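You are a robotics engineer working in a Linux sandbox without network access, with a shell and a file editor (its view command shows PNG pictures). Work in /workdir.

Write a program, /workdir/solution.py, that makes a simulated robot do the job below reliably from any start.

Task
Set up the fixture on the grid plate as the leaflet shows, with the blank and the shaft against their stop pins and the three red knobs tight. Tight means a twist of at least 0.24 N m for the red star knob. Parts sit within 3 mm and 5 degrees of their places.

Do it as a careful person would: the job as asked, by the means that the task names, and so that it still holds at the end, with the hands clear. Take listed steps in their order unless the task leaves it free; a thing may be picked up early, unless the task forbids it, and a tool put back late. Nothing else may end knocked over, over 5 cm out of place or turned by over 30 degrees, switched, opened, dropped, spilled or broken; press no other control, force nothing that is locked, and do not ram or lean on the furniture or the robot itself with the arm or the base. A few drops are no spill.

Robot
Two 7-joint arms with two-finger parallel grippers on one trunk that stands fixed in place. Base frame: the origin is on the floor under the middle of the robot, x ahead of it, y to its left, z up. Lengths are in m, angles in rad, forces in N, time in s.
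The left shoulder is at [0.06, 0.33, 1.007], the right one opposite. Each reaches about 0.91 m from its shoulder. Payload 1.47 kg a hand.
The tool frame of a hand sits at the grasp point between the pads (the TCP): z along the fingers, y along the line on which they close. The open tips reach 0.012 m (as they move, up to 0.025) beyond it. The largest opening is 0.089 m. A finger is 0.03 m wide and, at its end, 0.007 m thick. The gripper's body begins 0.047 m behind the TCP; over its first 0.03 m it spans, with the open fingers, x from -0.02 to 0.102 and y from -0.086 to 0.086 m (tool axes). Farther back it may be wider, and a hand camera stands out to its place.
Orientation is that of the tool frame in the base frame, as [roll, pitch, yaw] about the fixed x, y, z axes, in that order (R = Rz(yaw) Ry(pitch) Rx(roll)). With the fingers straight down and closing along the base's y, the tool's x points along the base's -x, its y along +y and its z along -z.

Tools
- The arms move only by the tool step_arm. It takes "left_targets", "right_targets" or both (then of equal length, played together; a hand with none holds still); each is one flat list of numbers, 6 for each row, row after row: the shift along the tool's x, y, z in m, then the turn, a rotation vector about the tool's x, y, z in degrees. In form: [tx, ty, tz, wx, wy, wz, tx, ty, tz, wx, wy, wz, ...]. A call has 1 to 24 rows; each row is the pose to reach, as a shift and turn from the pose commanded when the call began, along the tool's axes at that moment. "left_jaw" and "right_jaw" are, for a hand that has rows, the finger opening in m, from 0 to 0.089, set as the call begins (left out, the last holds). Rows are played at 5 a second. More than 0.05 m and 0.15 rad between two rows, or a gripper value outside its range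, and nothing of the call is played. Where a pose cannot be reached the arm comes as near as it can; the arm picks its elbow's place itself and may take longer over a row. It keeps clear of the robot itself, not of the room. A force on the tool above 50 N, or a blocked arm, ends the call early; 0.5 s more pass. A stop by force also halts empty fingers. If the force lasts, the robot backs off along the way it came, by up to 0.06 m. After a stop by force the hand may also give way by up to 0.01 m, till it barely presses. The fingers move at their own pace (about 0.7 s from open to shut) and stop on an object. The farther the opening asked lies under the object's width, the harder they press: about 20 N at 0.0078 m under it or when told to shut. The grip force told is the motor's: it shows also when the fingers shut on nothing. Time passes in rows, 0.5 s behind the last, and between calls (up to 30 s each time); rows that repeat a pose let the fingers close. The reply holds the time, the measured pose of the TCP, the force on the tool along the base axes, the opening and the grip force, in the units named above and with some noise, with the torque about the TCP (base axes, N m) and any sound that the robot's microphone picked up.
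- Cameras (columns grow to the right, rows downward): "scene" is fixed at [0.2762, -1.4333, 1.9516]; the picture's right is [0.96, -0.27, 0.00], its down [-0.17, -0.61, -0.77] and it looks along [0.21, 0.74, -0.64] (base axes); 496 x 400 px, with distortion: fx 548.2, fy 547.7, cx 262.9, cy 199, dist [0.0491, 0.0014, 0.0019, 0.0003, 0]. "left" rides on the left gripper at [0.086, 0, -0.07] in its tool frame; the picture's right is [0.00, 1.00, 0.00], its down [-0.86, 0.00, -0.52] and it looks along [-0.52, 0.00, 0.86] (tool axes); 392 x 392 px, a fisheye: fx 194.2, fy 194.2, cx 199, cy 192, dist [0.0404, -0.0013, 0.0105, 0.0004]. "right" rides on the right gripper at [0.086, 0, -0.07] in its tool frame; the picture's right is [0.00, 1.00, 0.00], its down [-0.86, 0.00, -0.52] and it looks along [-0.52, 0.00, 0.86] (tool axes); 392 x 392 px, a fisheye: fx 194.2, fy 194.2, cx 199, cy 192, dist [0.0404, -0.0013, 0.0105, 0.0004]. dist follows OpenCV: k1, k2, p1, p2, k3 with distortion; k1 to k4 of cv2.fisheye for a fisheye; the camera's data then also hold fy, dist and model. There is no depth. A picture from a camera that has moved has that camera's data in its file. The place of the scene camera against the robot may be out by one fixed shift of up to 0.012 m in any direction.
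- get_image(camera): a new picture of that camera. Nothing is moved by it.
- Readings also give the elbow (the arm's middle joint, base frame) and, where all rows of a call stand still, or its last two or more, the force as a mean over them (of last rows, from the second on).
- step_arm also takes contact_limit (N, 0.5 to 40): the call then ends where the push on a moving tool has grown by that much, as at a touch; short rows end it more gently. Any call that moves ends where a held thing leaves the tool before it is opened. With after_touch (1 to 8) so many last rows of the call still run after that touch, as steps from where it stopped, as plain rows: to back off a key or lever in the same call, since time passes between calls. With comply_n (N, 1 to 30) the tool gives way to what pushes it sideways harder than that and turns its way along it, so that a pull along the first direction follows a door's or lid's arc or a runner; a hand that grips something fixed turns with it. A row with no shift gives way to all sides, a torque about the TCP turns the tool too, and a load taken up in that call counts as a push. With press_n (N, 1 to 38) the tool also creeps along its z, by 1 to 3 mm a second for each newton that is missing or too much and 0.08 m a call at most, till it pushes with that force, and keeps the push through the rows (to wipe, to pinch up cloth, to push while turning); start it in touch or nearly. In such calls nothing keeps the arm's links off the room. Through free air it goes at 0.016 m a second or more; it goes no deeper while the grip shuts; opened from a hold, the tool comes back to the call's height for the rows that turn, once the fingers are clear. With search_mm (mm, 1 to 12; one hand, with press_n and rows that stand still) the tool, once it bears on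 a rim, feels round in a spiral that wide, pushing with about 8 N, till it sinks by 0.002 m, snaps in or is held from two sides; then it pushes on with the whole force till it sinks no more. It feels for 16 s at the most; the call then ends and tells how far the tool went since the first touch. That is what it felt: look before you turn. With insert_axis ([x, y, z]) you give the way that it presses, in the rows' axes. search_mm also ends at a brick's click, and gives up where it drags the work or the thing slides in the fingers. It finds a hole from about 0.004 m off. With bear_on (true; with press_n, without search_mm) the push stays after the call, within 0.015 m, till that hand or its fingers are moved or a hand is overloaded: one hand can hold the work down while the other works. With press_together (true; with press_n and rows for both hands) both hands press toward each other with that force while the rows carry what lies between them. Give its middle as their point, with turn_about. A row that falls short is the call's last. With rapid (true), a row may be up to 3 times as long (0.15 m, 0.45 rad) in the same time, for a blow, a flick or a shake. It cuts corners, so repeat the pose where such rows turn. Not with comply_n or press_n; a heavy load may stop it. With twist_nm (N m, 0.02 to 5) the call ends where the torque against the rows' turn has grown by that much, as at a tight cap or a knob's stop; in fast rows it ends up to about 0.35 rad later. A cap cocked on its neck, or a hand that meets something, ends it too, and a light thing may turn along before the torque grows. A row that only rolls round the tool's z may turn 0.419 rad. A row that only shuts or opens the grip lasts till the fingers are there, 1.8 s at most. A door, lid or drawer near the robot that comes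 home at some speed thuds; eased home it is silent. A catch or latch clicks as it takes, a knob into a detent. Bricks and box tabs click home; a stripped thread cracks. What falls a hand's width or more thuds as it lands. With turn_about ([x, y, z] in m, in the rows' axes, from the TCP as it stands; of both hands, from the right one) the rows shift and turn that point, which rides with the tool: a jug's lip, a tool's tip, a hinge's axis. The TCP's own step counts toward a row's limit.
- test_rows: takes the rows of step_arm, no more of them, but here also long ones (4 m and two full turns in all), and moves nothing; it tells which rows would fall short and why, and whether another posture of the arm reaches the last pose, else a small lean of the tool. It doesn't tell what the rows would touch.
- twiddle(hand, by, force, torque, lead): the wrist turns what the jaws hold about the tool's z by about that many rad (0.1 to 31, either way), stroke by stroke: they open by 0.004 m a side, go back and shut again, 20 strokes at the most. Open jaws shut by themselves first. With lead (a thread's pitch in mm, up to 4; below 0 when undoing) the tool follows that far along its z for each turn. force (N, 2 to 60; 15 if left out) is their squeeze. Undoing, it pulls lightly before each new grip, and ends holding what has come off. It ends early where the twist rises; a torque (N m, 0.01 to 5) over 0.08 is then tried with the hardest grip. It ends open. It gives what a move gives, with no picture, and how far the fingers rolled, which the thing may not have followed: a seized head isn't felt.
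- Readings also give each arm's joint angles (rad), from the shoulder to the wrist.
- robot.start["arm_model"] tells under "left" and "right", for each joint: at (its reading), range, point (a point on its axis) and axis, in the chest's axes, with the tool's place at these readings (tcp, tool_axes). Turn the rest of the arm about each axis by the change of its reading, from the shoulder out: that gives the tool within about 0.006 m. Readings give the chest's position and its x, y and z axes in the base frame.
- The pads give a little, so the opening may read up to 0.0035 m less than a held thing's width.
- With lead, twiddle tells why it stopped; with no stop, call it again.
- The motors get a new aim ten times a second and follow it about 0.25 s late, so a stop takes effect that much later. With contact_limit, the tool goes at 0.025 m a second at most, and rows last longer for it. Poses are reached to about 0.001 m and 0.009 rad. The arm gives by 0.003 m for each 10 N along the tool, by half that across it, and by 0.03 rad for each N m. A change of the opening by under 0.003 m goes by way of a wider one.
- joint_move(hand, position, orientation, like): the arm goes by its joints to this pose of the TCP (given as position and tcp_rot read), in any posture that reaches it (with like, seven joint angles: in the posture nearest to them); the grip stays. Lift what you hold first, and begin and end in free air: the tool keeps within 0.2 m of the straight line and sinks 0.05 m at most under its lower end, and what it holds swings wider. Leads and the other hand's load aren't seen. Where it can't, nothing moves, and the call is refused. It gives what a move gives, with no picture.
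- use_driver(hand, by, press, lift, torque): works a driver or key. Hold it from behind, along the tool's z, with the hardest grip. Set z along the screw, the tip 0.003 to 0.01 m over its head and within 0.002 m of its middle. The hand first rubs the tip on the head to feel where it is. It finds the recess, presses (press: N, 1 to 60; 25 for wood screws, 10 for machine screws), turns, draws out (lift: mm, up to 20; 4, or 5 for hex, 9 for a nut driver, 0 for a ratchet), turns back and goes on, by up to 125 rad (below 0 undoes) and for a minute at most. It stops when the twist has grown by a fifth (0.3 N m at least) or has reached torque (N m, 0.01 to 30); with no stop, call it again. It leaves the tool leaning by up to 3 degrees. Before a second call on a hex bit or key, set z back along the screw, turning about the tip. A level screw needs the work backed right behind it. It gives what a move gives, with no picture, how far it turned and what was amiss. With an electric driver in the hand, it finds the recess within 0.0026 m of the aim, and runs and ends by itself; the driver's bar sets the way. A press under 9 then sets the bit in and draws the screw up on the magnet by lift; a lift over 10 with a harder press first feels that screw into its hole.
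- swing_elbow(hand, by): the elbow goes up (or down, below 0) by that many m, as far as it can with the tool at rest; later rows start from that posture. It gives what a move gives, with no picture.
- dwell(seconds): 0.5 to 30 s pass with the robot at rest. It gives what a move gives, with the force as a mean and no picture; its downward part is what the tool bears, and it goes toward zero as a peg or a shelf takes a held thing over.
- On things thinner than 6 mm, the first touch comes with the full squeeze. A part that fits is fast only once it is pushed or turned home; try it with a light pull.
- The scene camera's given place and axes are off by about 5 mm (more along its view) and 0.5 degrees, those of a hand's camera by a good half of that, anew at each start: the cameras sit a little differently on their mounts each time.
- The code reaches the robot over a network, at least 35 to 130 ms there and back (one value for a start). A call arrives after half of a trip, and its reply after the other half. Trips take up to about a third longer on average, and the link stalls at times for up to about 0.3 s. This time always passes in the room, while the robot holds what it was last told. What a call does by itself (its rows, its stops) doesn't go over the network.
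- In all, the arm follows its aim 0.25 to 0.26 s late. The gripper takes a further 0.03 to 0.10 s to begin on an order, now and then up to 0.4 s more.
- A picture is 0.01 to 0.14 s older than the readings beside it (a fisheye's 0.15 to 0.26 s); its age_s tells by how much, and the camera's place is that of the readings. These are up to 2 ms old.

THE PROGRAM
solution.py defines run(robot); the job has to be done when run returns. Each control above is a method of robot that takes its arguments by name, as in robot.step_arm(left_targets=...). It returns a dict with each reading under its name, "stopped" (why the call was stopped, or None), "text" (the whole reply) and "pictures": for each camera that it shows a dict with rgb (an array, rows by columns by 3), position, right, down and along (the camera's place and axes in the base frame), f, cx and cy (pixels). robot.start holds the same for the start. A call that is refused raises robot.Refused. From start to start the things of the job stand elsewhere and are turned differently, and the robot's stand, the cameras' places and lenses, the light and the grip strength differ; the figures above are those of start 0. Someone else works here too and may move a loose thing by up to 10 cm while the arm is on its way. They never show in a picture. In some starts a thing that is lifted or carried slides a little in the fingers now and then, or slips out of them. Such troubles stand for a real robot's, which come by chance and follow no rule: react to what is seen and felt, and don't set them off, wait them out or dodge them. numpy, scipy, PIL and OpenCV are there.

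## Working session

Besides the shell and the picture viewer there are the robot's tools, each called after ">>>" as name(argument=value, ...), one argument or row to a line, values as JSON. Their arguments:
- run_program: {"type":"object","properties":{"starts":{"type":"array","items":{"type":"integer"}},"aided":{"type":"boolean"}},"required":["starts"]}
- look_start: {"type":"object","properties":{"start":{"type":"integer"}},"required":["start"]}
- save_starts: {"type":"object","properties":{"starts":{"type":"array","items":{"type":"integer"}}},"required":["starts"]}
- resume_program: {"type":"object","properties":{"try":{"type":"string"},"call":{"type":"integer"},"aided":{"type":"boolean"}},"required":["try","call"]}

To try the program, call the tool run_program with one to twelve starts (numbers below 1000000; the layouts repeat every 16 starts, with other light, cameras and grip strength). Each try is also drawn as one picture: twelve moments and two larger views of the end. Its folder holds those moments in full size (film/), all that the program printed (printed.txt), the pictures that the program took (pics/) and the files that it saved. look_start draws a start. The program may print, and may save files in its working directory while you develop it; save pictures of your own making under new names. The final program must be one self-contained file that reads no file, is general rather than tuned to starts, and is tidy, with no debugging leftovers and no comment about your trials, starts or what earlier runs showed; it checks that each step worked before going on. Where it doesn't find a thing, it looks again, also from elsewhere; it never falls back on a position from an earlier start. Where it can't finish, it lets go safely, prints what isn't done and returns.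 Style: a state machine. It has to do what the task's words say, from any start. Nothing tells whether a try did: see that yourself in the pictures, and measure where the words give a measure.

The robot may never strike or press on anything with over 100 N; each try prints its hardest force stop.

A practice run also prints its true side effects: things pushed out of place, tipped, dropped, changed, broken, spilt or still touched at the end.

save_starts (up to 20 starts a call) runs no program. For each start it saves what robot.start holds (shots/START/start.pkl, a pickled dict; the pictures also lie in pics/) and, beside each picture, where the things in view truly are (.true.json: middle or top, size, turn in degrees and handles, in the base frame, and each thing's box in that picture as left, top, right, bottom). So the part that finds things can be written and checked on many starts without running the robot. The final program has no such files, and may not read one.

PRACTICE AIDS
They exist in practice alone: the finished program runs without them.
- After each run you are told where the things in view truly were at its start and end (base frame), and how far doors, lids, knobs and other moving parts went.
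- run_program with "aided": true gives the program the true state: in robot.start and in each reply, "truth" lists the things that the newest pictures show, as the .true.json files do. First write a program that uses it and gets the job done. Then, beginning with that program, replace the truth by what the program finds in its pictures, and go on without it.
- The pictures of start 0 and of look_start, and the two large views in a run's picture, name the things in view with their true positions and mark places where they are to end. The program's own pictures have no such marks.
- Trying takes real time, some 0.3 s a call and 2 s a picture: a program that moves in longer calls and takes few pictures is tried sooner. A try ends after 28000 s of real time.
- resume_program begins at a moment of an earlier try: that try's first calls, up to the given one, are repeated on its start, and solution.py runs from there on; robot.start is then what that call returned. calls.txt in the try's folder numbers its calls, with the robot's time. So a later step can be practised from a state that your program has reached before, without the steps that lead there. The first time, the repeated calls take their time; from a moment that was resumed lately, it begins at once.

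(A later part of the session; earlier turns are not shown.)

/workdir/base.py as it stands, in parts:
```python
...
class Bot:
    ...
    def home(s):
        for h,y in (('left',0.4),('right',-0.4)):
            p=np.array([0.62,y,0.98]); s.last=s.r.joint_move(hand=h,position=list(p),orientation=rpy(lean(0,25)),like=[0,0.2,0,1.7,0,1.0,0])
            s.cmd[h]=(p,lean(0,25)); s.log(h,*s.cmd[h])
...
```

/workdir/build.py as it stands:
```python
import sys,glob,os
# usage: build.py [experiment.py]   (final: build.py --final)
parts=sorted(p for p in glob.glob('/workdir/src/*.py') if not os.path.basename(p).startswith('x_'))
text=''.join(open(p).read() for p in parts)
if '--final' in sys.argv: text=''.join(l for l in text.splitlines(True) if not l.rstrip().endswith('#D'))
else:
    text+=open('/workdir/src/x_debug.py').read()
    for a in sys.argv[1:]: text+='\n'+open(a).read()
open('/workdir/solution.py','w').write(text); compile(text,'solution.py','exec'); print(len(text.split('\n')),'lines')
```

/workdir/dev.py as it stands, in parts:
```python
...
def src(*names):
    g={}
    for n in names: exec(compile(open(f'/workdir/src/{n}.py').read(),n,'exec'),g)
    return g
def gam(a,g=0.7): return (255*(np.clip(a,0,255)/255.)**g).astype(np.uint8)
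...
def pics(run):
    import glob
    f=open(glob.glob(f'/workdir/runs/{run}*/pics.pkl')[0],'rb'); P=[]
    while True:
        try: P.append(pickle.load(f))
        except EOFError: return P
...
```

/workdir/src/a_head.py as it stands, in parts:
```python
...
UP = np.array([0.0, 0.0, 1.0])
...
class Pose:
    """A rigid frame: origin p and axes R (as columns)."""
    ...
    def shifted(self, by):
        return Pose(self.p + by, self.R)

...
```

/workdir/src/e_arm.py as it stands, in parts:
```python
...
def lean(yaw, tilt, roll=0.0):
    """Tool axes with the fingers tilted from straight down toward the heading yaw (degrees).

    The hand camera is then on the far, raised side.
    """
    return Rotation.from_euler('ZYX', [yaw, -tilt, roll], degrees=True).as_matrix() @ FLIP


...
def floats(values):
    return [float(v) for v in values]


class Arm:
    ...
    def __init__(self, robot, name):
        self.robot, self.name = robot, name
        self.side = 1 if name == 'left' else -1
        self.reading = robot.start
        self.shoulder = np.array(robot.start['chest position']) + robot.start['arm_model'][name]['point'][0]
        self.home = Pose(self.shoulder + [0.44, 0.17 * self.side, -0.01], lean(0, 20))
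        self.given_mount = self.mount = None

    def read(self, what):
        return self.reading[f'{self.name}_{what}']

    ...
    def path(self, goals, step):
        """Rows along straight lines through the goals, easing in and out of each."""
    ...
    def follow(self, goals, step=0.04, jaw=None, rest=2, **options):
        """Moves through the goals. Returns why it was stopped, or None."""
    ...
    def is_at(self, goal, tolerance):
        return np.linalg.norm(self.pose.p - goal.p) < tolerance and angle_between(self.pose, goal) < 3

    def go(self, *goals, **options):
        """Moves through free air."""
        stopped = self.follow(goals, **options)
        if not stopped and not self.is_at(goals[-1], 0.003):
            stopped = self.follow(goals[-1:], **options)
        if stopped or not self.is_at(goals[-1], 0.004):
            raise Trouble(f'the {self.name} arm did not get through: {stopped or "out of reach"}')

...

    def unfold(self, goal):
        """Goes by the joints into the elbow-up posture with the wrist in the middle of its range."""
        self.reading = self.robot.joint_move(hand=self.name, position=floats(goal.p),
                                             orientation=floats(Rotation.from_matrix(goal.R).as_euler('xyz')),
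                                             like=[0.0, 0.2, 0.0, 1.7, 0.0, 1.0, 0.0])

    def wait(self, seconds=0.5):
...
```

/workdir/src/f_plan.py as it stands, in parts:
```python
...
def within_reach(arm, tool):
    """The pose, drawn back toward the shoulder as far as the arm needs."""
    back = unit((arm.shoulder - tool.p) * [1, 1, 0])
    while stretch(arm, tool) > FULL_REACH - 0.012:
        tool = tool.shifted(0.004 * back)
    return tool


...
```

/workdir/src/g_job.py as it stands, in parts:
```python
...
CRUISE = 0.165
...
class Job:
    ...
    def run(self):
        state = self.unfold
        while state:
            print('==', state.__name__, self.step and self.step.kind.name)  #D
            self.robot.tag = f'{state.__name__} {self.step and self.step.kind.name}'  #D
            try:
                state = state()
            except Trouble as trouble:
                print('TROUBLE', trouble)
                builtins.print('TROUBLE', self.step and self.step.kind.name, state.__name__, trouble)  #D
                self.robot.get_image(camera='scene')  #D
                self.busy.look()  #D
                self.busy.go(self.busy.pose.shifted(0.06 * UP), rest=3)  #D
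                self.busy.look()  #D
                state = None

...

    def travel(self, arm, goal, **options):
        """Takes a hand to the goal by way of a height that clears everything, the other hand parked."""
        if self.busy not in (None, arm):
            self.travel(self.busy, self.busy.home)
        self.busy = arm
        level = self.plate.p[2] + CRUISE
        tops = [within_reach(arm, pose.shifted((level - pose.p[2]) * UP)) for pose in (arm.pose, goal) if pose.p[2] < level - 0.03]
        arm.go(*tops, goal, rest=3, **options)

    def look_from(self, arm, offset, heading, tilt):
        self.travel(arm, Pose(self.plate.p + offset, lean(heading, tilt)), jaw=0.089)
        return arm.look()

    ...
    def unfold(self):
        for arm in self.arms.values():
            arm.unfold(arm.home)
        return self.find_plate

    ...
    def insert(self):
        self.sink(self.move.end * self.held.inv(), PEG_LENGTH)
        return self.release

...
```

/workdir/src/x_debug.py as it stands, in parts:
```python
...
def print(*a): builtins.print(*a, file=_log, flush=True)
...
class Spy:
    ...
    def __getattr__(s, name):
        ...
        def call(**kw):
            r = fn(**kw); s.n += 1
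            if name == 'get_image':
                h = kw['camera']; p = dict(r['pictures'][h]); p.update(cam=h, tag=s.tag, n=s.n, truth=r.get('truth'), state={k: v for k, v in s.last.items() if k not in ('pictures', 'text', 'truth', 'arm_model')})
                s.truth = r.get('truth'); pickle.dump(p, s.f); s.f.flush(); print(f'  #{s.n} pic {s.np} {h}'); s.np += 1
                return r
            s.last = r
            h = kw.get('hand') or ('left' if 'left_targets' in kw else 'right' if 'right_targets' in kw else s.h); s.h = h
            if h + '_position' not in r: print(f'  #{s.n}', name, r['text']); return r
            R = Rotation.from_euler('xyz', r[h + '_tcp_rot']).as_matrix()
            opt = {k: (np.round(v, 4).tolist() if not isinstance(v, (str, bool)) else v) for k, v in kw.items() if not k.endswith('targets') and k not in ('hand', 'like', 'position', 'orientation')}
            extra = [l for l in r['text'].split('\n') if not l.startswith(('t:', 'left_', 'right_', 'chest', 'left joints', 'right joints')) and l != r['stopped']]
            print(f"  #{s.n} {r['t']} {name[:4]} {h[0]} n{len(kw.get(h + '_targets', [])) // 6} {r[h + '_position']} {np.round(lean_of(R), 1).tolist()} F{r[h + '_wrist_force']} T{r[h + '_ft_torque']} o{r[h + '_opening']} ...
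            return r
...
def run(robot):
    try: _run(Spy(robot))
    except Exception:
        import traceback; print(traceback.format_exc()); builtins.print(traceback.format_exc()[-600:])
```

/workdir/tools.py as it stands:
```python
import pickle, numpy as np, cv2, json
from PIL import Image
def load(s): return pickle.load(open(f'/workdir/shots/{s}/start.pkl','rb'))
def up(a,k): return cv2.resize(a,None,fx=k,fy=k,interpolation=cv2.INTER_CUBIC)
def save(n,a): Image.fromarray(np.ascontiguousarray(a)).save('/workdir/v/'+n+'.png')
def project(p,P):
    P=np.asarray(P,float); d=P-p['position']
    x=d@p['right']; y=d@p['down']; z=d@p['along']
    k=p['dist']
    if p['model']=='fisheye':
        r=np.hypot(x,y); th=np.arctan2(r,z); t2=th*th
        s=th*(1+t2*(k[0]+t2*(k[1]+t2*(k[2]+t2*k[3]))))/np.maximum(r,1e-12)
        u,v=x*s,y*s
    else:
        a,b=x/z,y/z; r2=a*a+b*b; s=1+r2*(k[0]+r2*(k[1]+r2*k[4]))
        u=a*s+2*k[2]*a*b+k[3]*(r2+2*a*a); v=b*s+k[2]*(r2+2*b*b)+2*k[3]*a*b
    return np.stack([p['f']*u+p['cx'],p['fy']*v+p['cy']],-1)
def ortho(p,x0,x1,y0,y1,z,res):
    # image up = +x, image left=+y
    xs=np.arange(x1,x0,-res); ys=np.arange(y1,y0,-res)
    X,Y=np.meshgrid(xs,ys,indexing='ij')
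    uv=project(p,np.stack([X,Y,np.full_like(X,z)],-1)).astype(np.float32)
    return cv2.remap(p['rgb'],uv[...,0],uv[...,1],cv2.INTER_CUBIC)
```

```bash
cd /workdir && python3 - <<'EOF'
s=open('src/e_arm.py').read()
s=s.replace("self.home = Pose(self.shoulder + [0.44, 0.17 * self.side, -0.01], lean(0, 20))","self.home = Pose(self.shoulder + [0.55, 0.20 * self.side, -0.02], lean(10 * self.side, 12))")
s=s.replace('''    def unfold(self, goal):
        """Goes by the joints into the elbow-up posture with the wrist in the middle of its range."""
        self.reading = self.robot.joint_move(hand=self.name, position=floats(goal.p),
                                             orientation=floats(Rotation.from_matrix(goal.R).as_euler('xyz')),
                                             like=[0.0, 0.2, 0.0, 1.7, 0.0, 1.0, 0.0])
''','''    def is_wound(self):
        """True if the arm has drifted into a posture in which a rolling joint may soon meet its end."""
        return np.any(np.abs(self.read('joint angles'))[[0, 2, 4, 6]] > [1.6, 1.6, 2.2, 2.7])

    def unfold(self):
        """Goes home by the joints, into the elbow-up posture with the wrist in the middle of its range."""
        self.reading = self.robot.joint_move(hand=self.name, position=floats(self.home.p),
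                                             orientation=floats(Rotation.from_matrix(self.home.R).as_euler('xyz')),
                                             like=[-0.35 * self.side, 0.3, 0.0, 1.7, 0.0, 1.1, -0.15 * self.side])
''')
open('src/e_arm.py','w').write(s)
s=open('src/g_job.py').read()
a=s.index("    def travel"); b=s.index("    def look_from")
s=s[:a]+'''    def route(self, arm, goal):
        """The way to a goal by a height that clears everything."""
        level = self.plate.p[2] + CRUISE
        return [within_reach(arm, pose.shifted((level - pose.p[2]) * UP))
                for pose in (arm.pose, goal) if pose.p[2] < level - 0.03] + [goal]

    def park(self, arm):
        arm.go(*self.route(arm, arm.home), rest=0, tolerance=0.05)
        arm.unfold()

    def travel(self, arm, goal, **options):
        """Takes a hand to the goal, with the other hand parked."""
        if self.busy not in (None, arm):
            self.park(self.busy)
        self.busy = arm
        stopped = arm.follow(self.route(arm, goal), rest=3, **options)
        if arm.is_wound():
            print('WOUND', arm.read('joint angles'))  #D
            self.park(arm)
        elif not stopped and arm.is_at(goal, 0.003):
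            return
        arm.go(*self.route(arm, goal), rest=3, **options)

'''+s[b:]
s=s.replace("arm.unfold(arm.home)","arm.unfold()").replace("self.travel(self.busy, self.busy.home)","self.park(self.busy)")
s=s.replace("self.busy.go(self.busy.pose.shifted(0.06 * UP), rest=3)  #D","self.busy.follow([self.busy.pose.shifted(0.06 * UP)], rest=3)  #D")
open('src/g_job.py','w').write(s)
s=open('src/e_arm.py').read()
s=s.replace('''    def go(self, *goals, **options):
        """Moves through free air."""
        stopped = self.follow(goals, **options)
        if not stopped and not self.is_at(goals[-1], 0.003):
            stopped = self.follow(goals[-1:], **options)
        if stopped or not self.is_at(goals[-1], 0.004):''','''    def go(self, *goals, tolerance=0.004, **options):
        """Moves through free air."""
        stopped = self.follow(goals, **options)
        if not stopped and not self.is_at(goals[-1], tolerance - 0.001):
            stopped = self.follow(goals[-1:], **options)
        if stopped or not self.is_at(goals[-1], tolerance):''')
open('src/e_arm.py','w').write(s)
s=open('src/x_debug.py').read()
s=s.replace("q4={r[h + '_joint angles'][3]}","q{np.round(r[h + '_joint angles'], 1).tolist()}".replace('q{','q{')).replace("except Exception:\n        import traceback; print(traceback.format_exc()); builtins.print(traceback.format_exc()[-600:])","except Exception:\n        import traceback; print(traceback.format_exc()); builtins.print(traceback.format_exc()[-200:])")
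open('src/x_debug.py','w').write(s)
EOF
python3 - <<'EOF'
import sys; sys.path.insert(0,'/workdir')
from dev import *; from kin import *
g=src('a_head','b_view','c_plate','d_parts','e_arm'); globals().update(g)
d=load(0)
for h,s in (('left',1),('right',-1)):
    k=Kin(d['arm_model'][h],np.array(d['chest position']))
    q,e=k.ik(np.array([0.61,0.53*s,0.987]),lean(10*s,12),[-0.35*s,0.3,0,1.7,0,1.1,-0.15*s]); print(np.round(q,2),e)
EOF
python3 build.py
```

```text
[-0.37  0.22  0.01  1.77  0.04  0.95 -0.21] 1.0140739415350076e-07
[-0.07  0.23 -0.32  1.76  0.14  0.95 -0.27] 4.2311723168733326e-07
1227 lines
```

>>> run_program(
  starts=[1,2,5,6,7,8,9,10],
  aided=true,
)

```text
start 1: the program ran to its end; ended at 655 s after 354 calls; force stops 0; side effects: none; picture: runs/019_start1/film.png
truly, at the start (base frame, m): red-banded rest pad middle [0.572, 0.358, 0.76], turned -74.0 degrees; red-banded rest pad middle [0.586, 0.309, 0.76], turned -74.0 degrees; red-banded rest pad middle [0.6, 0.26, 0.76], turned -74.0 degrees; blue-banded stop pin middle [0.614, 0.211, 0.768], turned -74.0 degrees; blue-banded stop pin middle [0.628, 0.162, 0.768], turned -74.0 degrees; blue-banded stop pin middle [0.627, 0.374, 0.768], turned -74.0 degrees; blue-banded stop pin middle [0.642, 0.325, 0.768], turned -74.0 degrees; yellow-banded heel post middle [0.656, 0.276, 0.778], turned -74.0 degrees; yellow-banded heel post middle [0.67, 0.227, 0.778], turned -74.0 degrees; yellow-banded heel post middle [0.684, 0.178, 0.778], turned -74.0 degrees; black vee block middle [0.697, 0.35, 0.768], turned -74.0 degrees; black vee block middle [0.73, 0.235, 0.768], turned -74.0 degrees; square aluminium blank middle [0.814, -0.283, 0.758], turned -91.0 degrees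; turned aluminium shaft middle [0.744, -0.516, 0.763], turned -121.0 degrees; steel strap clamp middle [0.555, -0.204, 0.746], turned -104.0 degrees; steel strap clamp middle [0.627, -0.319, 0.746], turned -122.0 degrees
truly, at the end (base frame, m): red-banded rest pad middle [0.75, 0.01, 0.762], turned -90.0 degrees; red-banded rest pad middle [0.69, 0.01, 0.762], turned -80.0 degrees; red-banded rest pad middle [0.72, -0.02, 0.762], turned -59.0 degrees; blue-banded stop pin middle [0.811, -0.11, 0.77], turned -100.0 degrees; blue-banded stop pin middle [0.78, -0.02, 0.77], turned -40.0 degrees; blue-banded stop pin middle [0.75, 0.041, 0.77], turned -150.0 degrees; blue-banded stop pin middle [0.69, 0.041, 0.77], turned -141.0 degrees; yellow-banded heel post middle [0.81, 0.01, 0.78], turned -70.0 degrees; yellow-banded heel post middle [0.63, 0.01, 0.78], turned -80.0 degrees; yellow-banded heel post middle [0.72, -0.17, 0.78], turned -30.0 degrees; black vee block middle [0.75, -0.11, 0.77], turned -90.0 degrees; black vee block middle [0.69, -0.11, 0.77], turned -90.0 degrees; square aluminium blank middle [0.723, 0.005, 0.792], turned -90.0 degrees; turned aluminium shaft middle [0.733, -0.11, 0.795], turned -90.0 degrees; steel strap clamp middle [0.555, -0.204, 0.746], turned -104.0 degrees; steel strap clamp middle [0.627, -0.319, 0.746], turned -122.0 degrees
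TROUBLE strap clamp approach not there

start 2: the program ran to its end; ended at 1513 s after 756 calls; force stops 0; side effects: none; picture: runs/019_start2/film.png
truly, at the start (base frame, m): red-banded rest pad middle [0.607, 0.324, 0.76], turned -68.0 degrees; red-banded rest pad middle [0.626, 0.277, 0.76], turned -68.0 degrees; red-banded rest pad middle [0.645, 0.229, 0.76], turned -68.0 degrees; blue-banded stop pin middle [0.663, 0.182, 0.768], turned -68.0 degrees; blue-banded stop pin middle [0.682, 0.135, 0.768], turned -68.0 degrees; blue-banded stop pin middle [0.661, 0.346, 0.768], turned -68.0 degrees; blue-banded stop pin middle [0.679, 0.298, 0.768], turned -68.0 degrees; yellow-banded heel post middle [0.698, 0.251, 0.778], turned -68.0 degrees; yellow-banded heel post middle [0.717, 0.203, 0.778], turned -68.0 degrees; yellow-banded heel post middle [0.736, 0.156, 0.778], turned -68.0 degrees; black vee block middle [0.732, 0.329, 0.768], turned -68.0 degrees; black vee block middle [0.776, 0.217, 0.768], turned -68.0 degrees; square aluminium blank middle [0.833, -0.274, 0.758], turned -72.0 degrees; turned aluminium shaft middle [0.785, -0.483, 0.763], turned -94.0 degrees; steel strap clamp middle [0.574, -0.336, 0.746], turned -107.0 degrees; steel strap clamp middle [0.637, -0.338, 0.746], turned -92.0 degrees
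truly, at the end (base frame, m): red-banded rest pad middle [0.69, 0.01, 0.762], turned -81.0 degrees; red-banded rest pad middle [0.72, -0.02, 0.762], turned -74.0 degrees; red-banded rest pad middle [0.75, 0.01, 0.762], turned -59.0 degrees; blue-banded stop pin middle [0.781, -0.02, 0.77], turned -37.0 degrees; blue-banded stop pin middle [0.81, -0.11, 0.77], turned -90.0 degrees; blue-banded stop pin middle [0.75, 0.04, 0.77], turned -141.0 degrees; blue-banded stop pin middle [0.69, 0.041, 0.77], turned -144.0 degrees; yellow-banded heel post middle [0.81, 0.01, 0.78], turned -60.0 degrees; yellow-banded heel post middle [0.63, 0.01, 0.78], turned -80.0 degrees; yellow-banded heel post middle [0.72, -0.17, 0.78], turned -30.0 degrees; black vee block middle [0.75, -0.11, 0.77], turned -90.0 degrees; black vee block middle [0.69, -0.11, 0.77], turned -90.0 degrees; square aluminium blank middle [0.723, 0.005, 0.792], turned -91.0 degrees; turned aluminium shaft middle [0.732, -0.11, 0.795], turned -90.0 degrees; steel strap clamp middle [0.72, -0.141, 0.816], turned -90.0 degrees; steel strap clamp middle [0.659, 0.011, 0.816], turned 180.0 degrees

start 5: the program ran to its end; ended at 308 s after 167 calls; force stops 0; side effects: none; picture: runs/019_start5/film.png
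truly, at the start (base frame, m): red-banded rest pad middle [0.629, 0.39, 0.76], turned -89.0 degrees; red-banded rest pad middle [0.63, 0.339, 0.76], turned -89.0 degrees; red-banded rest pad middle [0.632, 0.288, 0.76], turned -89.0 degrees; blue-banded stop pin middle [0.633, 0.237, 0.768], turned -89.0 degrees; blue-banded stop pin middle [0.634, 0.186, 0.768], turned -89.0 degrees; blue-banded stop pin middle [0.687, 0.391, 0.768], turned -89.0 degrees; blue-banded stop pin middle [0.688, 0.34, 0.768], turned -89.0 degrees; yellow-banded heel post middle [0.689, 0.29, 0.778], turned -89.0 degrees; yellow-banded heel post middle [0.691, 0.239, 0.778], turned -89.0 degrees; yellow-banded heel post middle [0.692, 0.188, 0.778], turned -89.0 degrees; black vee block middle [0.748, 0.351, 0.768], turned -89.0 degrees; black vee block middle [0.751, 0.231, 0.768], turned -89.0 degrees; square aluminium blank middle [0.795, -0.301, 0.758], turned -102.0 degrees; turned aluminium shaft middle [0.736, -0.517, 0.763], turned -112.0 degrees; steel strap clamp middle [0.564, -0.295, 0.746], turned -76.0 degrees; steel strap clamp middle [0.614, -0.293, 0.746], turned -89.0 degrees
truly, at the end (base frame, m): red-banded rest pad middle [0.69, 0.01, 0.762], turned -100.0 degrees; red-banded rest pad middle [0.75, 0.01, 0.762], turned -101.0 degrees; red-banded rest pad middle [0.72, -0.02, 0.762], turned -100.0 degrees; blue-banded stop pin middle [0.78, -0.02, 0.77], turned -56.0 degrees; blue-banded stop pin middle [0.81, -0.11, 0.77], turned -110.0 degrees; blue-banded stop pin middle [0.687, 0.392, 0.768], turned -88.0 degrees; blue-banded stop pin middle [0.75, 0.04, 0.77], turned -161.0 degrees; yellow-banded heel post middle [0.689, 0.29, 0.778], turned -89.0 degrees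; yellow-banded heel post middle [0.691, 0.239, 0.778], turned -89.0 degrees; yellow-banded heel post middle [0.692, 0.188, 0.778], turned -89.0 degrees; black vee block middle [0.748, 0.351, 0.768], turned -89.0 degrees; black vee block middle [0.751, 0.231, 0.768], turned -89.0 degrees; square aluminium blank middle [0.795, -0.301, 0.758], turned -102.0 degrees; turned aluminium shaft middle [0.736, -0.517, 0.763], turned -112.0 degrees; steel strap clamp middle [0.564, -0.295, 0.746], turned -76.0 degrees; steel strap clamp middle [0.614, -0.293, 0.746], turned -89.0 degrees
TROUBLE stop pin carry lost

start 6: the program ran to its end; ended at 1191 s after 597 calls; force stops 0; side effects: none; picture: runs/019_start6/film.png
truly, at the start (base frame, m): red-banded rest pad middle [0.578, 0.305, 0.76], turned -63.0 degrees; red-banded rest pad middle [0.6, 0.259, 0.76], turned -63.0 degrees; red-banded rest pad middle [0.623, 0.213, 0.76], turned -63.0 degrees; blue-banded stop pin middle [0.646, 0.168, 0.768], turned -63.0 degrees; blue-banded stop pin middle [0.669, 0.122, 0.768], turned -63.0 degrees; blue-banded stop pin middle [0.629, 0.331, 0.768], turned -63.0 degrees; blue-banded stop pin middle [0.652, 0.285, 0.768], turned -63.0 degrees; yellow-banded heel post middle [0.675, 0.239, 0.778], turned -63.0 degrees; yellow-banded heel post middle [0.698, 0.194, 0.778], turned -63.0 degrees; yellow-banded heel post middle [0.721, 0.148, 0.778], turned -63.0 degrees; black vee block middle [0.702, 0.32, 0.768], turned -63.0 degrees; black vee block middle [0.756, 0.213, 0.768], turned -63.0 degrees; square aluminium blank middle [0.876, -0.327, 0.758], turned -115.0 degrees; turned aluminium shaft middle [0.814, -0.489, 0.763], turned -97.0 degrees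; steel strap clamp middle [0.544, -0.313, 0.746], turned -101.0 degrees; steel strap clamp middle [0.656, -0.316, 0.746], turned -92.0 degrees
truly, at the end (base frame, m): red-banded rest pad middle [0.75, 0.01, 0.762], turned -70.0 degrees; red-banded rest pad middle [0.69, 0.01, 0.762], turned -69.0 degrees; red-banded rest pad middle [0.72, -0.02, 0.762], turned -50.0 degrees; blue-banded stop pin middle [0.781, -0.02, 0.771], turned -34.0 degrees; blue-banded stop pin middle [0.81, -0.11, 0.77], turned -80.0 degrees; blue-banded stop pin middle [0.69, 0.041, 0.77], turned -129.0 degrees; blue-banded stop pin middle [0.75, 0.041, 0.77], turned -130.0 degrees; yellow-banded heel post middle [0.81, 0.01, 0.78], turned -56.0 degrees; yellow-banded heel post middle [0.63, 0.01, 0.78], turned -71.0 degrees; yellow-banded heel post middle [0.72, -0.17, 0.78], turned -21.0 degrees; black vee block middle [0.75, -0.11, 0.77], turned -90.0 degrees; black vee block middle [0.69, -0.11, 0.77], turned -90.0 degrees; square aluminium blank middle [0.723, 0.005, 0.792], turned -90.0 degrees; turned aluminium shaft middle [0.731, -0.11, 0.795], turned -90.0 degrees; steel strap clamp middle [0.719, -0.142, 0.816], turned -90.0 degrees; steel strap clamp middle [0.657, 0.009, 0.816], turned 179.0 degrees
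TROUBLE star knob approach not there

start 7: the program ran to its end; ended at 76 s after 43 calls; force stops 0; side effects: none; picture: runs/019_start7/film.png
truly, at the start (base frame, m): red-banded rest pad middle [0.679, 0.4, 0.76], turned -100.0 degrees; red-banded rest pad middle [0.671, 0.349, 0.76], turned -100.0 degrees; red-banded rest pad middle [0.662, 0.299, 0.76], turned -100.0 degrees; blue-banded stop pin middle [0.653, 0.249, 0.768], turned -100.0 degrees; blue-banded stop pin middle [0.645, 0.199, 0.768], turned -100.0 degrees; blue-banded stop pin middle [0.736, 0.39, 0.768], turned -100.0 degrees; blue-banded stop pin middle [0.728, 0.34, 0.768], turned -100.0 degrees; yellow-banded heel post middle [0.719, 0.289, 0.778], turned -100.0 degrees; yellow-banded heel post middle [0.71, 0.239, 0.778], turned -100.0 degrees; yellow-banded heel post middle [0.702, 0.189, 0.778], turned -100.0 degrees; black vee block middle [0.788, 0.338, 0.768], turned -100.0 degrees; black vee block middle [0.768, 0.22, 0.768], turned -100.0 degrees; square aluminium blank middle [0.867, -0.338, 0.758], turned -84.0 degrees; turned aluminium shaft middle [0.736, -0.517, 0.763], turned -79.0 degrees; steel strap clamp middle [0.551, -0.283, 0.746], turned -101.0 degrees; steel strap clamp middle [0.626, -0.332, 0.746], turned -111.0 degrees
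truly, at the end (base frame, m): red-banded rest pad middle [0.679, 0.4, 0.76], turned -100.0 degrees; red-banded rest pad middle [0.67, 0.354, 0.77], turned -135.0 degrees; red-banded rest pad middle [0.662, 0.299, 0.76], turned -100.0 degrees; blue-banded stop pin middle [0.653, 0.249, 0.768], turned -100.0 degrees; blue-banded stop pin middle [0.645, 0.199, 0.768], turned -100.0 degrees; blue-banded stop pin middle [0.736, 0.39, 0.768], turned -100.0 degrees; blue-banded stop pin middle [0.728, 0.34, 0.768], turned -100.0 degrees; yellow-banded heel post middle [0.719, 0.289, 0.778], turned -100.0 degrees; yellow-banded heel post middle [0.71, 0.239, 0.778], turned -100.0 degrees; yellow-banded heel post middle [0.702, 0.189, 0.778], turned -100.0 degrees; black vee block middle [0.788, 0.338, 0.768], turned -100.0 degrees; black vee block middle [0.768, 0.22, 0.768], turned -100.0 degrees; square aluminium blank middle [0.867, -0.338, 0.758], turned -84.0 degrees; turned aluminium shaft middle [0.736, -0.517, 0.763], turned -79.0 degrees; steel strap clamp middle [0.551, -0.283, 0.746], turned -101.0 degrees; steel strap clamp middle [0.626, -0.332, 0.746], turned -111.0 degrees
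TROUBLE rest pad carry lost

start 8: the program ran to its end; ended at 198 s after 105 calls; force stops 0; side effects: none; picture: runs/019_start8/film.png
truly, at the start (base frame, m): red-banded rest pad middle [0.569, 0.354, 0.76], turned -65.0 degrees; red-banded rest pad middle [0.59, 0.308, 0.76], turned -65.0 degrees; red-banded rest pad middle [0.612, 0.262, 0.76], turned -65.0 degrees; blue-banded stop pin middle [0.634, 0.216, 0.768], turned -65.0 degrees; blue-banded stop pin middle [0.655, 0.17, 0.768], turned -65.0 degrees; blue-banded stop pin middle [0.621, 0.379, 0.768], turned -65.0 degrees; blue-banded stop pin middle [0.643, 0.333, 0.768], turned -65.0 degrees; yellow-banded heel post middle [0.664, 0.287, 0.778], turned -65.0 degrees; yellow-banded heel post middle [0.686, 0.241, 0.778], turned -65.0 degrees; yellow-banded heel post middle [0.708, 0.195, 0.778], turned -65.0 degrees; black vee block middle [0.693, 0.367, 0.768], turned -65.0 degrees; black vee block middle [0.744, 0.258, 0.768], turned -65.0 degrees; square aluminium blank middle [0.845, -0.28, 0.758], turned -91.0 degrees; turned aluminium shaft middle [0.864, -0.4, 0.763], turned -59.0 degrees; steel strap clamp middle [0.561, -0.286, 0.746], turned -94.0 degrees; steel strap clamp middle [0.618, -0.31, 0.746], turned -87.0 degrees
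truly, at the end (base frame, m): red-banded rest pad middle [0.75, 0.01, 0.762], turned -80.0 degrees; red-banded rest pad middle [0.69, 0.01, 0.762], turned -67.0 degrees; red-banded rest pad middle [0.72, -0.02, 0.762], turned -59.0 degrees; blue-banded stop pin middle [0.634, 0.216, 0.768], turned -65.0 degrees; blue-banded stop pin middle [0.655, 0.17, 0.768], turned -72.0 degrees; blue-banded stop pin middle [0.621, 0.379, 0.768], turned -65.0 degrees; blue-banded stop pin middle [0.643, 0.333, 0.768], turned -65.0 degrees; yellow-banded heel post middle [0.664, 0.287, 0.778], turned -65.0 degrees; yellow-banded heel post middle [0.686, 0.241, 0.778], turned -65.0 degrees; yellow-banded heel post middle [0.708, 0.195, 0.778], turned -65.0 degrees; black vee block middle [0.693, 0.367, 0.768], turned -65.0 degrees; black vee block middle [0.744, 0.258, 0.768], turned -65.0 degrees; square aluminium blank middle [0.845, -0.28, 0.758], turned -91.0 degrees; turned aluminium shaft middle [0.864, -0.4, 0.763], turned -59.0 degrees; steel strap clamp middle [0.561, -0.286, 0.746], turned -94.0 degrees; steel strap clamp middle [0.618, -0.31, 0.746], turned -87.0 degrees
TROUBLE stop pin carry lost

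start 9: the program ran to its end; ended at 616 s after 350 calls; force stops 0; side effects: fixture blank is still touched; picture: runs/019_start9/film.png
truly, at the start (base frame, m): red-banded rest pad middle [0.573, 0.313, 0.76], turned -75.0 degrees; red-banded rest pad middle [0.586, 0.264, 0.76], turned -75.0 degrees; red-banded rest pad middle [0.599, 0.215, 0.76], turned -75.0 degrees; blue-banded stop pin middle [0.612, 0.165, 0.768], turned -75.0 degrees; blue-banded stop pin middle [0.626, 0.116, 0.768], turned -75.0 degrees; blue-banded stop pin middle [0.629, 0.328, 0.768], turned -75.0 degrees; blue-banded stop pin middle [0.642, 0.279, 0.768], turned -75.0 degrees; yellow-banded heel post middle [0.655, 0.23, 0.778], turned -75.0 degrees; yellow-banded heel post middle [0.668, 0.18, 0.778], turned -75.0 degrees; yellow-banded heel post middle [0.682, 0.131, 0.778], turned -75.0 degrees; black vee block middle [0.698, 0.303, 0.768], turned -75.0 degrees; black vee block middle [0.729, 0.187, 0.768], turned -75.0 degrees; square aluminium blank middle [0.846, -0.337, 0.758], turned -76.0 degrees; turned aluminium shaft middle [0.826, -0.515, 0.763], turned -73.0 degrees; steel strap clamp middle [0.579, -0.259, 0.746], turned -79.0 degrees; steel strap clamp middle [0.634, -0.289, 0.746], turned -92.0 degrees
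truly, at the end (base frame, m): red-banded rest pad middle [0.75, 0.01, 0.762], turned -81.0 degrees; red-banded rest pad middle [0.69, 0.01, 0.762], turned -80.0 degrees; red-banded rest pad middle [0.72, -0.02, 0.762], turned -60.0 degrees; blue-banded stop pin middle [0.81, -0.11, 0.77], turned -100.0 degrees; blue-banded stop pin middle [0.78, -0.02, 0.77], turned -40.0 degrees; blue-banded stop pin middle [0.69, 0.04, 0.77], turned -140.0 degrees; blue-banded stop pin middle [0.75, 0.04, 0.77], turned -142.0 degrees; yellow-banded heel post middle [0.63, 0.01, 0.78], turned -90.0 degrees; yellow-banded heel post middle [0.81, 0.01, 0.78], turned -60.0 degrees; yellow-banded heel post middle [0.72, -0.17, 0.78], turned -20.0 degrees; black vee block middle [0.75, -0.11, 0.77], turned -90.0 degrees; black vee block middle [0.69, -0.11, 0.77], turned -90.0 degrees; square aluminium blank middle [0.717, 0.001, 0.856], turned -90.0 degrees; turned aluminium shaft middle [0.732, -0.11, 0.795], turned -90.0 degrees; steel strap clamp middle [0.579, -0.259, 0.746], turned -79.0 degrees; steel strap clamp middle [0.634, -0.289, 0.746], turned -92.0 degrees
TROUBLE blank lay_blank the blank met something on the way down

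start 10: the program ran to its end; ended at 202 s after 113 calls; force stops 0; side effects: none; picture: runs/019_start10/film.png
truly, at the start (base frame, m): red-banded rest pad middle [0.62, 0.357, 0.76], turned -74.0 degrees; red-banded rest pad middle [0.634, 0.308, 0.76], turned -74.0 degrees; red-banded rest pad middle [0.648, 0.259, 0.76], turned -74.0 degrees; blue-banded stop pin middle [0.662, 0.21, 0.768], turned -74.0 degrees; blue-banded stop pin middle [0.676, 0.161, 0.768], turned -74.0 degrees; blue-banded stop pin middle [0.676, 0.373, 0.768], turned -74.0 degrees; blue-banded stop pin middle [0.69, 0.324, 0.768], turned -74.0 degrees; yellow-banded heel post middle [0.704, 0.275, 0.778], turned -74.0 degrees; yellow-banded heel post middle [0.718, 0.226, 0.778], turned -74.0 degrees; yellow-banded heel post middle [0.732, 0.177, 0.778], turned -74.0 degrees; black vee block middle [0.745, 0.349, 0.768], turned -74.0 degrees; black vee block middle [0.778, 0.234, 0.768], turned -74.0 degrees; square aluminium blank middle [0.876, -0.316, 0.758], turned -73.0 degrees; turned aluminium shaft middle [0.758, -0.514, 0.763], turned -116.0 degrees; steel strap clamp middle [0.584, -0.293, 0.746], turned -92.0 degrees; steel strap clamp middle [0.652, -0.333, 0.746], turned -87.0 degrees
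truly, at the end (base frame, m): red-banded rest pad middle [0.75, 0.01, 0.762], turned -89.0 degrees; red-banded rest pad middle [0.69, 0.01, 0.762], turned -79.0 degrees; red-banded rest pad middle [0.72, -0.02, 0.762], turned -60.0 degrees; blue-banded stop pin middle [0.663, 0.21, 0.768], turned -74.0 degrees; blue-banded stop pin middle [0.862, -0.099, 0.748], turned -94.0 degrees; blue-banded stop pin middle [0.676, 0.373, 0.768], turned -74.0 degrees; blue-banded stop pin middle [0.69, 0.324, 0.768], turned -74.0 degrees; yellow-banded heel post middle [0.704, 0.275, 0.778], turned -74.0 degrees; yellow-banded heel post middle [0.718, 0.226, 0.778], turned -74.0 degrees; yellow-banded heel post middle [0.732, 0.177, 0.778], turned -74.0 degrees; black vee block middle [0.745, 0.349, 0.768], turned -74.0 degrees; black vee block middle [0.779, 0.234, 0.768], turned -74.0 degrees; square aluminium blank middle [0.876, -0.316, 0.758], turned -73.0 degrees; turned aluminium shaft middle [0.758, -0.514, 0.763], turned -116.0 degrees; steel strap clamp middle [0.584, -0.293, 0.746], turned -92.0 degrees; steel strap clamp middle [0.652, -0.333, 0.746], turned -87.0 degrees
TROUBLE stop pin carry lost
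```

```bash
cd /workdir; grep -E "WOUND|TROUBLE|^turns|^twists|^blank|^push|^down" runs/019*/log.txt | cut -c6-330
```

```text
019_start1/log.txt:down [ 0.0039 -1.4002 -1.3999]
019_start1/log.txt:push [ 0.735  -1.0288 -0.1951]
019_start1/log.txt:blank [0.6633 0.8089 2.187 ]
019_start1/log.txt:blank [0.6633 0.9089 0.487 ]
019_start1/log.txt:TROUBLE not there
019_start10/log.txt:TROUBLE lost
019_start2/log.txt:down [ 0.9258 -2.0922 -2.1965]
019_start2/log.txt:push [-0.3054 -0.429   0.335 ]
019_start2/log.txt:blank [0.6573 0.3831 0.6991]
019_start2/log.txt:blank [0.8573 0.4831 0.2991]
019_start2/log.txt:down True 0.009117681333819072 15
019_start2/log.txt:turns 6.416666666666667 stopped in row 13 (right hand): the torque grew by the amount asked; the commanded pose is now the measured one
019_start2/log.txt:down True 0.0075009602610104364 23
019_start2/log.txt:turns 6.416666666666667 stopped in row 4 (right hand): the torque grew by the amount asked; the commanded pose is now the measured one
019_start2/log.txt:down True 0.007998624073347282 23
019_start2/log.txt:turns 6.416666666666667 stopped in row 4 (right hand): the torque grew by the amount asked; the commanded pose is now the measured one
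019_start2/log.txt:twists [0.0, 0.14, 0.22, 0.18, 0.25, 0.3, 0.19, 0.26, 0.22, 0.14, 0.18, 0.09, 0.16, 0.12, 0.13, 0.12, 0.09, 0.04, 0.03, 0.08, 0.13, 0.29, 0.26, 0.39, 0.31, 0.34, 0.41] 25.0
019_start2/log.txt:twists [0.0, 0.09, 0.15, 0.17, 0.19, 0.19, 0.17, 0.16, 0.23, 0.21, 0.19, 0.23, 0.25, 0.19, 0.23, 0.25, 0.27, 0.28, 0.24, 0.28, 0.28, 0.29, 0.35, 0.35] 27.8
019_start2/log.txt:twists [0.0, 0.09, 0.11, 0.1, 0.09, 0.11, 0.14, 0.13, 0.14, 0.19, 0.16, 0.2, 0.15, 0.15, 0.2, 0.24, 0.21, 0.21, 0.23, 0.24, 0.24, 0.25, 0.25, 0.29, 0.28, 0.31, 0.3, 0.34, 0.32] 28.6
019_start5/log.txt:TROUBLE lost
019_start6/log.txt:down [-0.3296 -0.9379 -1.5056]
019_start6/log.txt:push [-0.8704 -0.8822  0.8929]
019_start6/log.txt:blank [0.8824 0.3458 1.9862]
019_start6/log.txt:blank [0.6824 0.9458 0.1862]
019_start6/log.txt:down True 0.008038101336938275 15
019_start6/log.txt:turns 6.125 stopped in row 14 (right hand): the torque grew by the amount asked; the commanded pose is now the measured one
019_start6/log.txt:down True 0.007900646923248211 23
019_start6/log.txt:turns 7.333333333333333 stopped in row 12 (right hand): the torque grew by the amount asked; the commanded pose is now the measured one
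019_start6/log.txt:TROUBLE not there
019_start7/log.txt:TROUBLE lost
019_start8/log.txt:TROUBLE lost
019_start9/log.txt:down [ 0.1122 -1.2022 -1.5638]
019_start9/log.txt:push [-0.1275  0.6828  0.6777]
019_start9/log.txt:TROUBLE the blank met something on the way down
```

```bash
cd /workdir; for r in 5 7 8 10; do echo "--- $r"; tail -12 runs/019_start$r/log.txt | grep -v "pic \|in hand" | sed 's/ T\[[^]]*\]//; s/ q\[[^]]*\]//' | cut -c1-220; grep -B3 "^lifted" runs/019_start$r/log.txt | tail -4 | sed 's/ T\[[^]]*\]//; s/ q\[[^]]*\]//' | cut -c1-200; done; grep -l -i "sound\|thud\|click" runs/019*/log.txt; grep -h -i -o "sound.\{0,80\}" runs/019*/log.txt | sort | uniq -c
```

```text
--- 5
== carry stop pin
  #160 299.1 step l n21 [0.6828, 0.3924, 0.8388] [1.4, 35.8, 0.2] F[0.9, 0.2, 3.2] o0.0 g22.2  STOP 3: the held thing left the tool; the commanded pose is now the measured one 
  #161 304.2 step l n22 [0.6827, 0.0474, 0.8187] [-69.1, 34.8, -1.2] F[-0.2, 0.1, -0.9] o0.0 g21.4   
  #162 305.6 step l n4 [0.6863, 0.0473, 0.829] [-70.3, 35.2, 0.1] F[-0.5, -0.2, 0.3] o0.0 g21.5   
TROUBLE lost
  #166 307.8 step l n6 [0.6884, 0.045, 0.8903] [-70.3, 34.9, 0.2] F[-0.2, 0.6, -0.1] o0.0 g21.7   
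  #158 296.5 step l n2 [0.6803, 0.3917, 0.7958] [1.5, 34.7, 0.2] F[-0.9, 1.0, 0.3] o0.016 g26.9 {'left_jaw': 0.0}  
width 0.016 [0.7159 0.1343 0.4633]
  #159 298.1 step l n4 [0.6789, 0.3919, 0.8165] [1.5, 34.9, 0.2] F[0.3, 0.1, 1.4] o0.0 g20.7   
lifted 0.0 20.7
--- 7
== carry rest pad
  #36 69.3 step l n21 [0.6747, 0.3104, 0.9267] [-1.2, 19.9, -0.3] F[0.9, -4.8, -0.2] o0.0 g22.6  STOP 7: the held thing left the tool; the commanded pose is now the measured one 
  #37 73.1 step l n16 [0.7508, 0.019, 0.8222] [-9.2, 20.0, 0.3] F[0.1, -0.9, 0.6] o0.0 g23.0   
  #38 74.4 step l n4 [0.747, 0.0105, 0.8223] [-10.0, 20.2, -0.2] F[-0.4, 0.9, 0.8] o0.0 g22.5   
TROUBLE lost
  #42 76.3 step l n6 [0.7466, 0.0109, 0.8816] [-10.0, 20.2, -0.2] F[0.7, 0.2, -0.4] o0.0 g22.9   
  #34 66.0 step l n2 [0.6679, 0.349, 0.7901] [0.3, 20.0, -0.1] F[0.6, -0.5, -0.2] o0.0238 g27.6 {'left_jaw': 0.0}  
width 0.0238 [ 0.5391 -0.2627 -0.4414]
  #35 67.5 step l n4 [0.6665, 0.3492, 0.8093] [0.3, 19.9, -0.1] F[-0.2, 0.1, -0.9] o0.0238 g28.0   
lifted 0.0238 28.0
--- 8
== carry stop pin
  #98 190.9 step r n20 [0.7023, 0.0771, 0.9279] [30.4, 24.8, -0.7] F[1.8, -1.3, -0.5] o0.0 g18.6  STOP 9: the held thing left the tool; the commanded pose is now the measured one 
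  #99 194.3 step r n14 [0.8056, -0.1053, 0.8244] [20.5, 24.7, 0.4] F[-0.7, 0.1, -0.2] o0.0 g18.9   
  #100 195.8 step r n4 [0.8064, -0.1109, 0.8265] [20.2, 25.2, -0.1] F[-0.9, 0.4, -1.1] o0.0 g18.7   
TROUBLE lost
  #104 197.9 step r n6 [0.8067, -0.1111, 0.8864] [20.2, 25.2, -0.1] F[-0.5, 0.2, 0.6] o0.0 g19.2   
  #96 187.2 step r n2 [0.6514, 0.1684, 0.7941] [34.9, 25.0, -0.3] F[0.8, -0.1, -0.6] o0.0155 g22.6 {'right_jaw': 0.0}  
width 0.0155 [ 0.0741  0.654  -0.8915]
  #97 188.7 step r n4 [0.6509, 0.1683, 0.814] [34.9, 25.0, -0.2] F[0.1, 0.0, -0.2] o0.0155 g22.8   
lifted 0.0155 22.8
--- 10
== carry stop pin
  #106 196.0 step r n20 [0.8068, -0.1109, 0.839] [20.3, 29.9, -0.2] F[0.0, 0.3, 0.2] o0.0002 g17.1  STOP 18: the held thing left the tool; the commanded pose is now the measured one ['heard: thud']
  #107 199.0 step r n12 [0.8037, -0.1111, 0.8245] [20.3, 29.8, -0.2] F[0.2, -0.1, -0.9] o0.0002 g16.5   
  #108 200.4 step r n4 [0.8069, -0.1112, 0.8275] [19.8, 30.1, 0.2] F[-0.4, 0.1, 0.8] o0.0002 g16.2   
TROUBLE lost
  #112 202.2 step r n5 [0.8084, -0.1118, 0.8895] [19.8, 30.1, 0.2] F[-0.1, 0.2, -0.1] o0.0002 g15.9   
  #104 190.5 step r n2 [0.6728, 0.1581, 0.795] [35.7, 30.1, 0.3] F[-0.2, -0.1, 0.0] o0.0159 g20.1 {'right_jaw': 0.0}  
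width 0.0159 [ 0.4086  0.3067 -0.1133]
  #105 191.9 step r n4 [0.6731, 0.1573, 0.8151] [35.7, 30.1, 0.3] F[-0.4, -0.4, 0.4] o0.0159 g20.1   
lifted 0.0159 20.1
runs/019_start10/log.txt
```

```bash
cd /workdir && python3 - <<'EOF'
from dev import *
ims=[]
for run in ('019_start7','019_start10','019_start1','019_start6'):
    P=pics(run); k=max(i for i,p in enumerate(P) if p['cam']=='scene')
    a=gam(P[k]['rgb'],0.8); b=gam(P[k+2]['rgb'],0.7)
    a=cv2.resize(a[40:340,60:432],(486,392),interpolation=cv2.INTER_CUBIC)
    im=np.hstack([a,b]).copy(); cv2.putText(im,run,(4,14),0,0.5,(255,255,0),1); ims.append(im)
save('a',np.vstack([np.hstack(ims[:2]),np.hstack(ims[2:])]))
EOF
```

```text
(no output)
```

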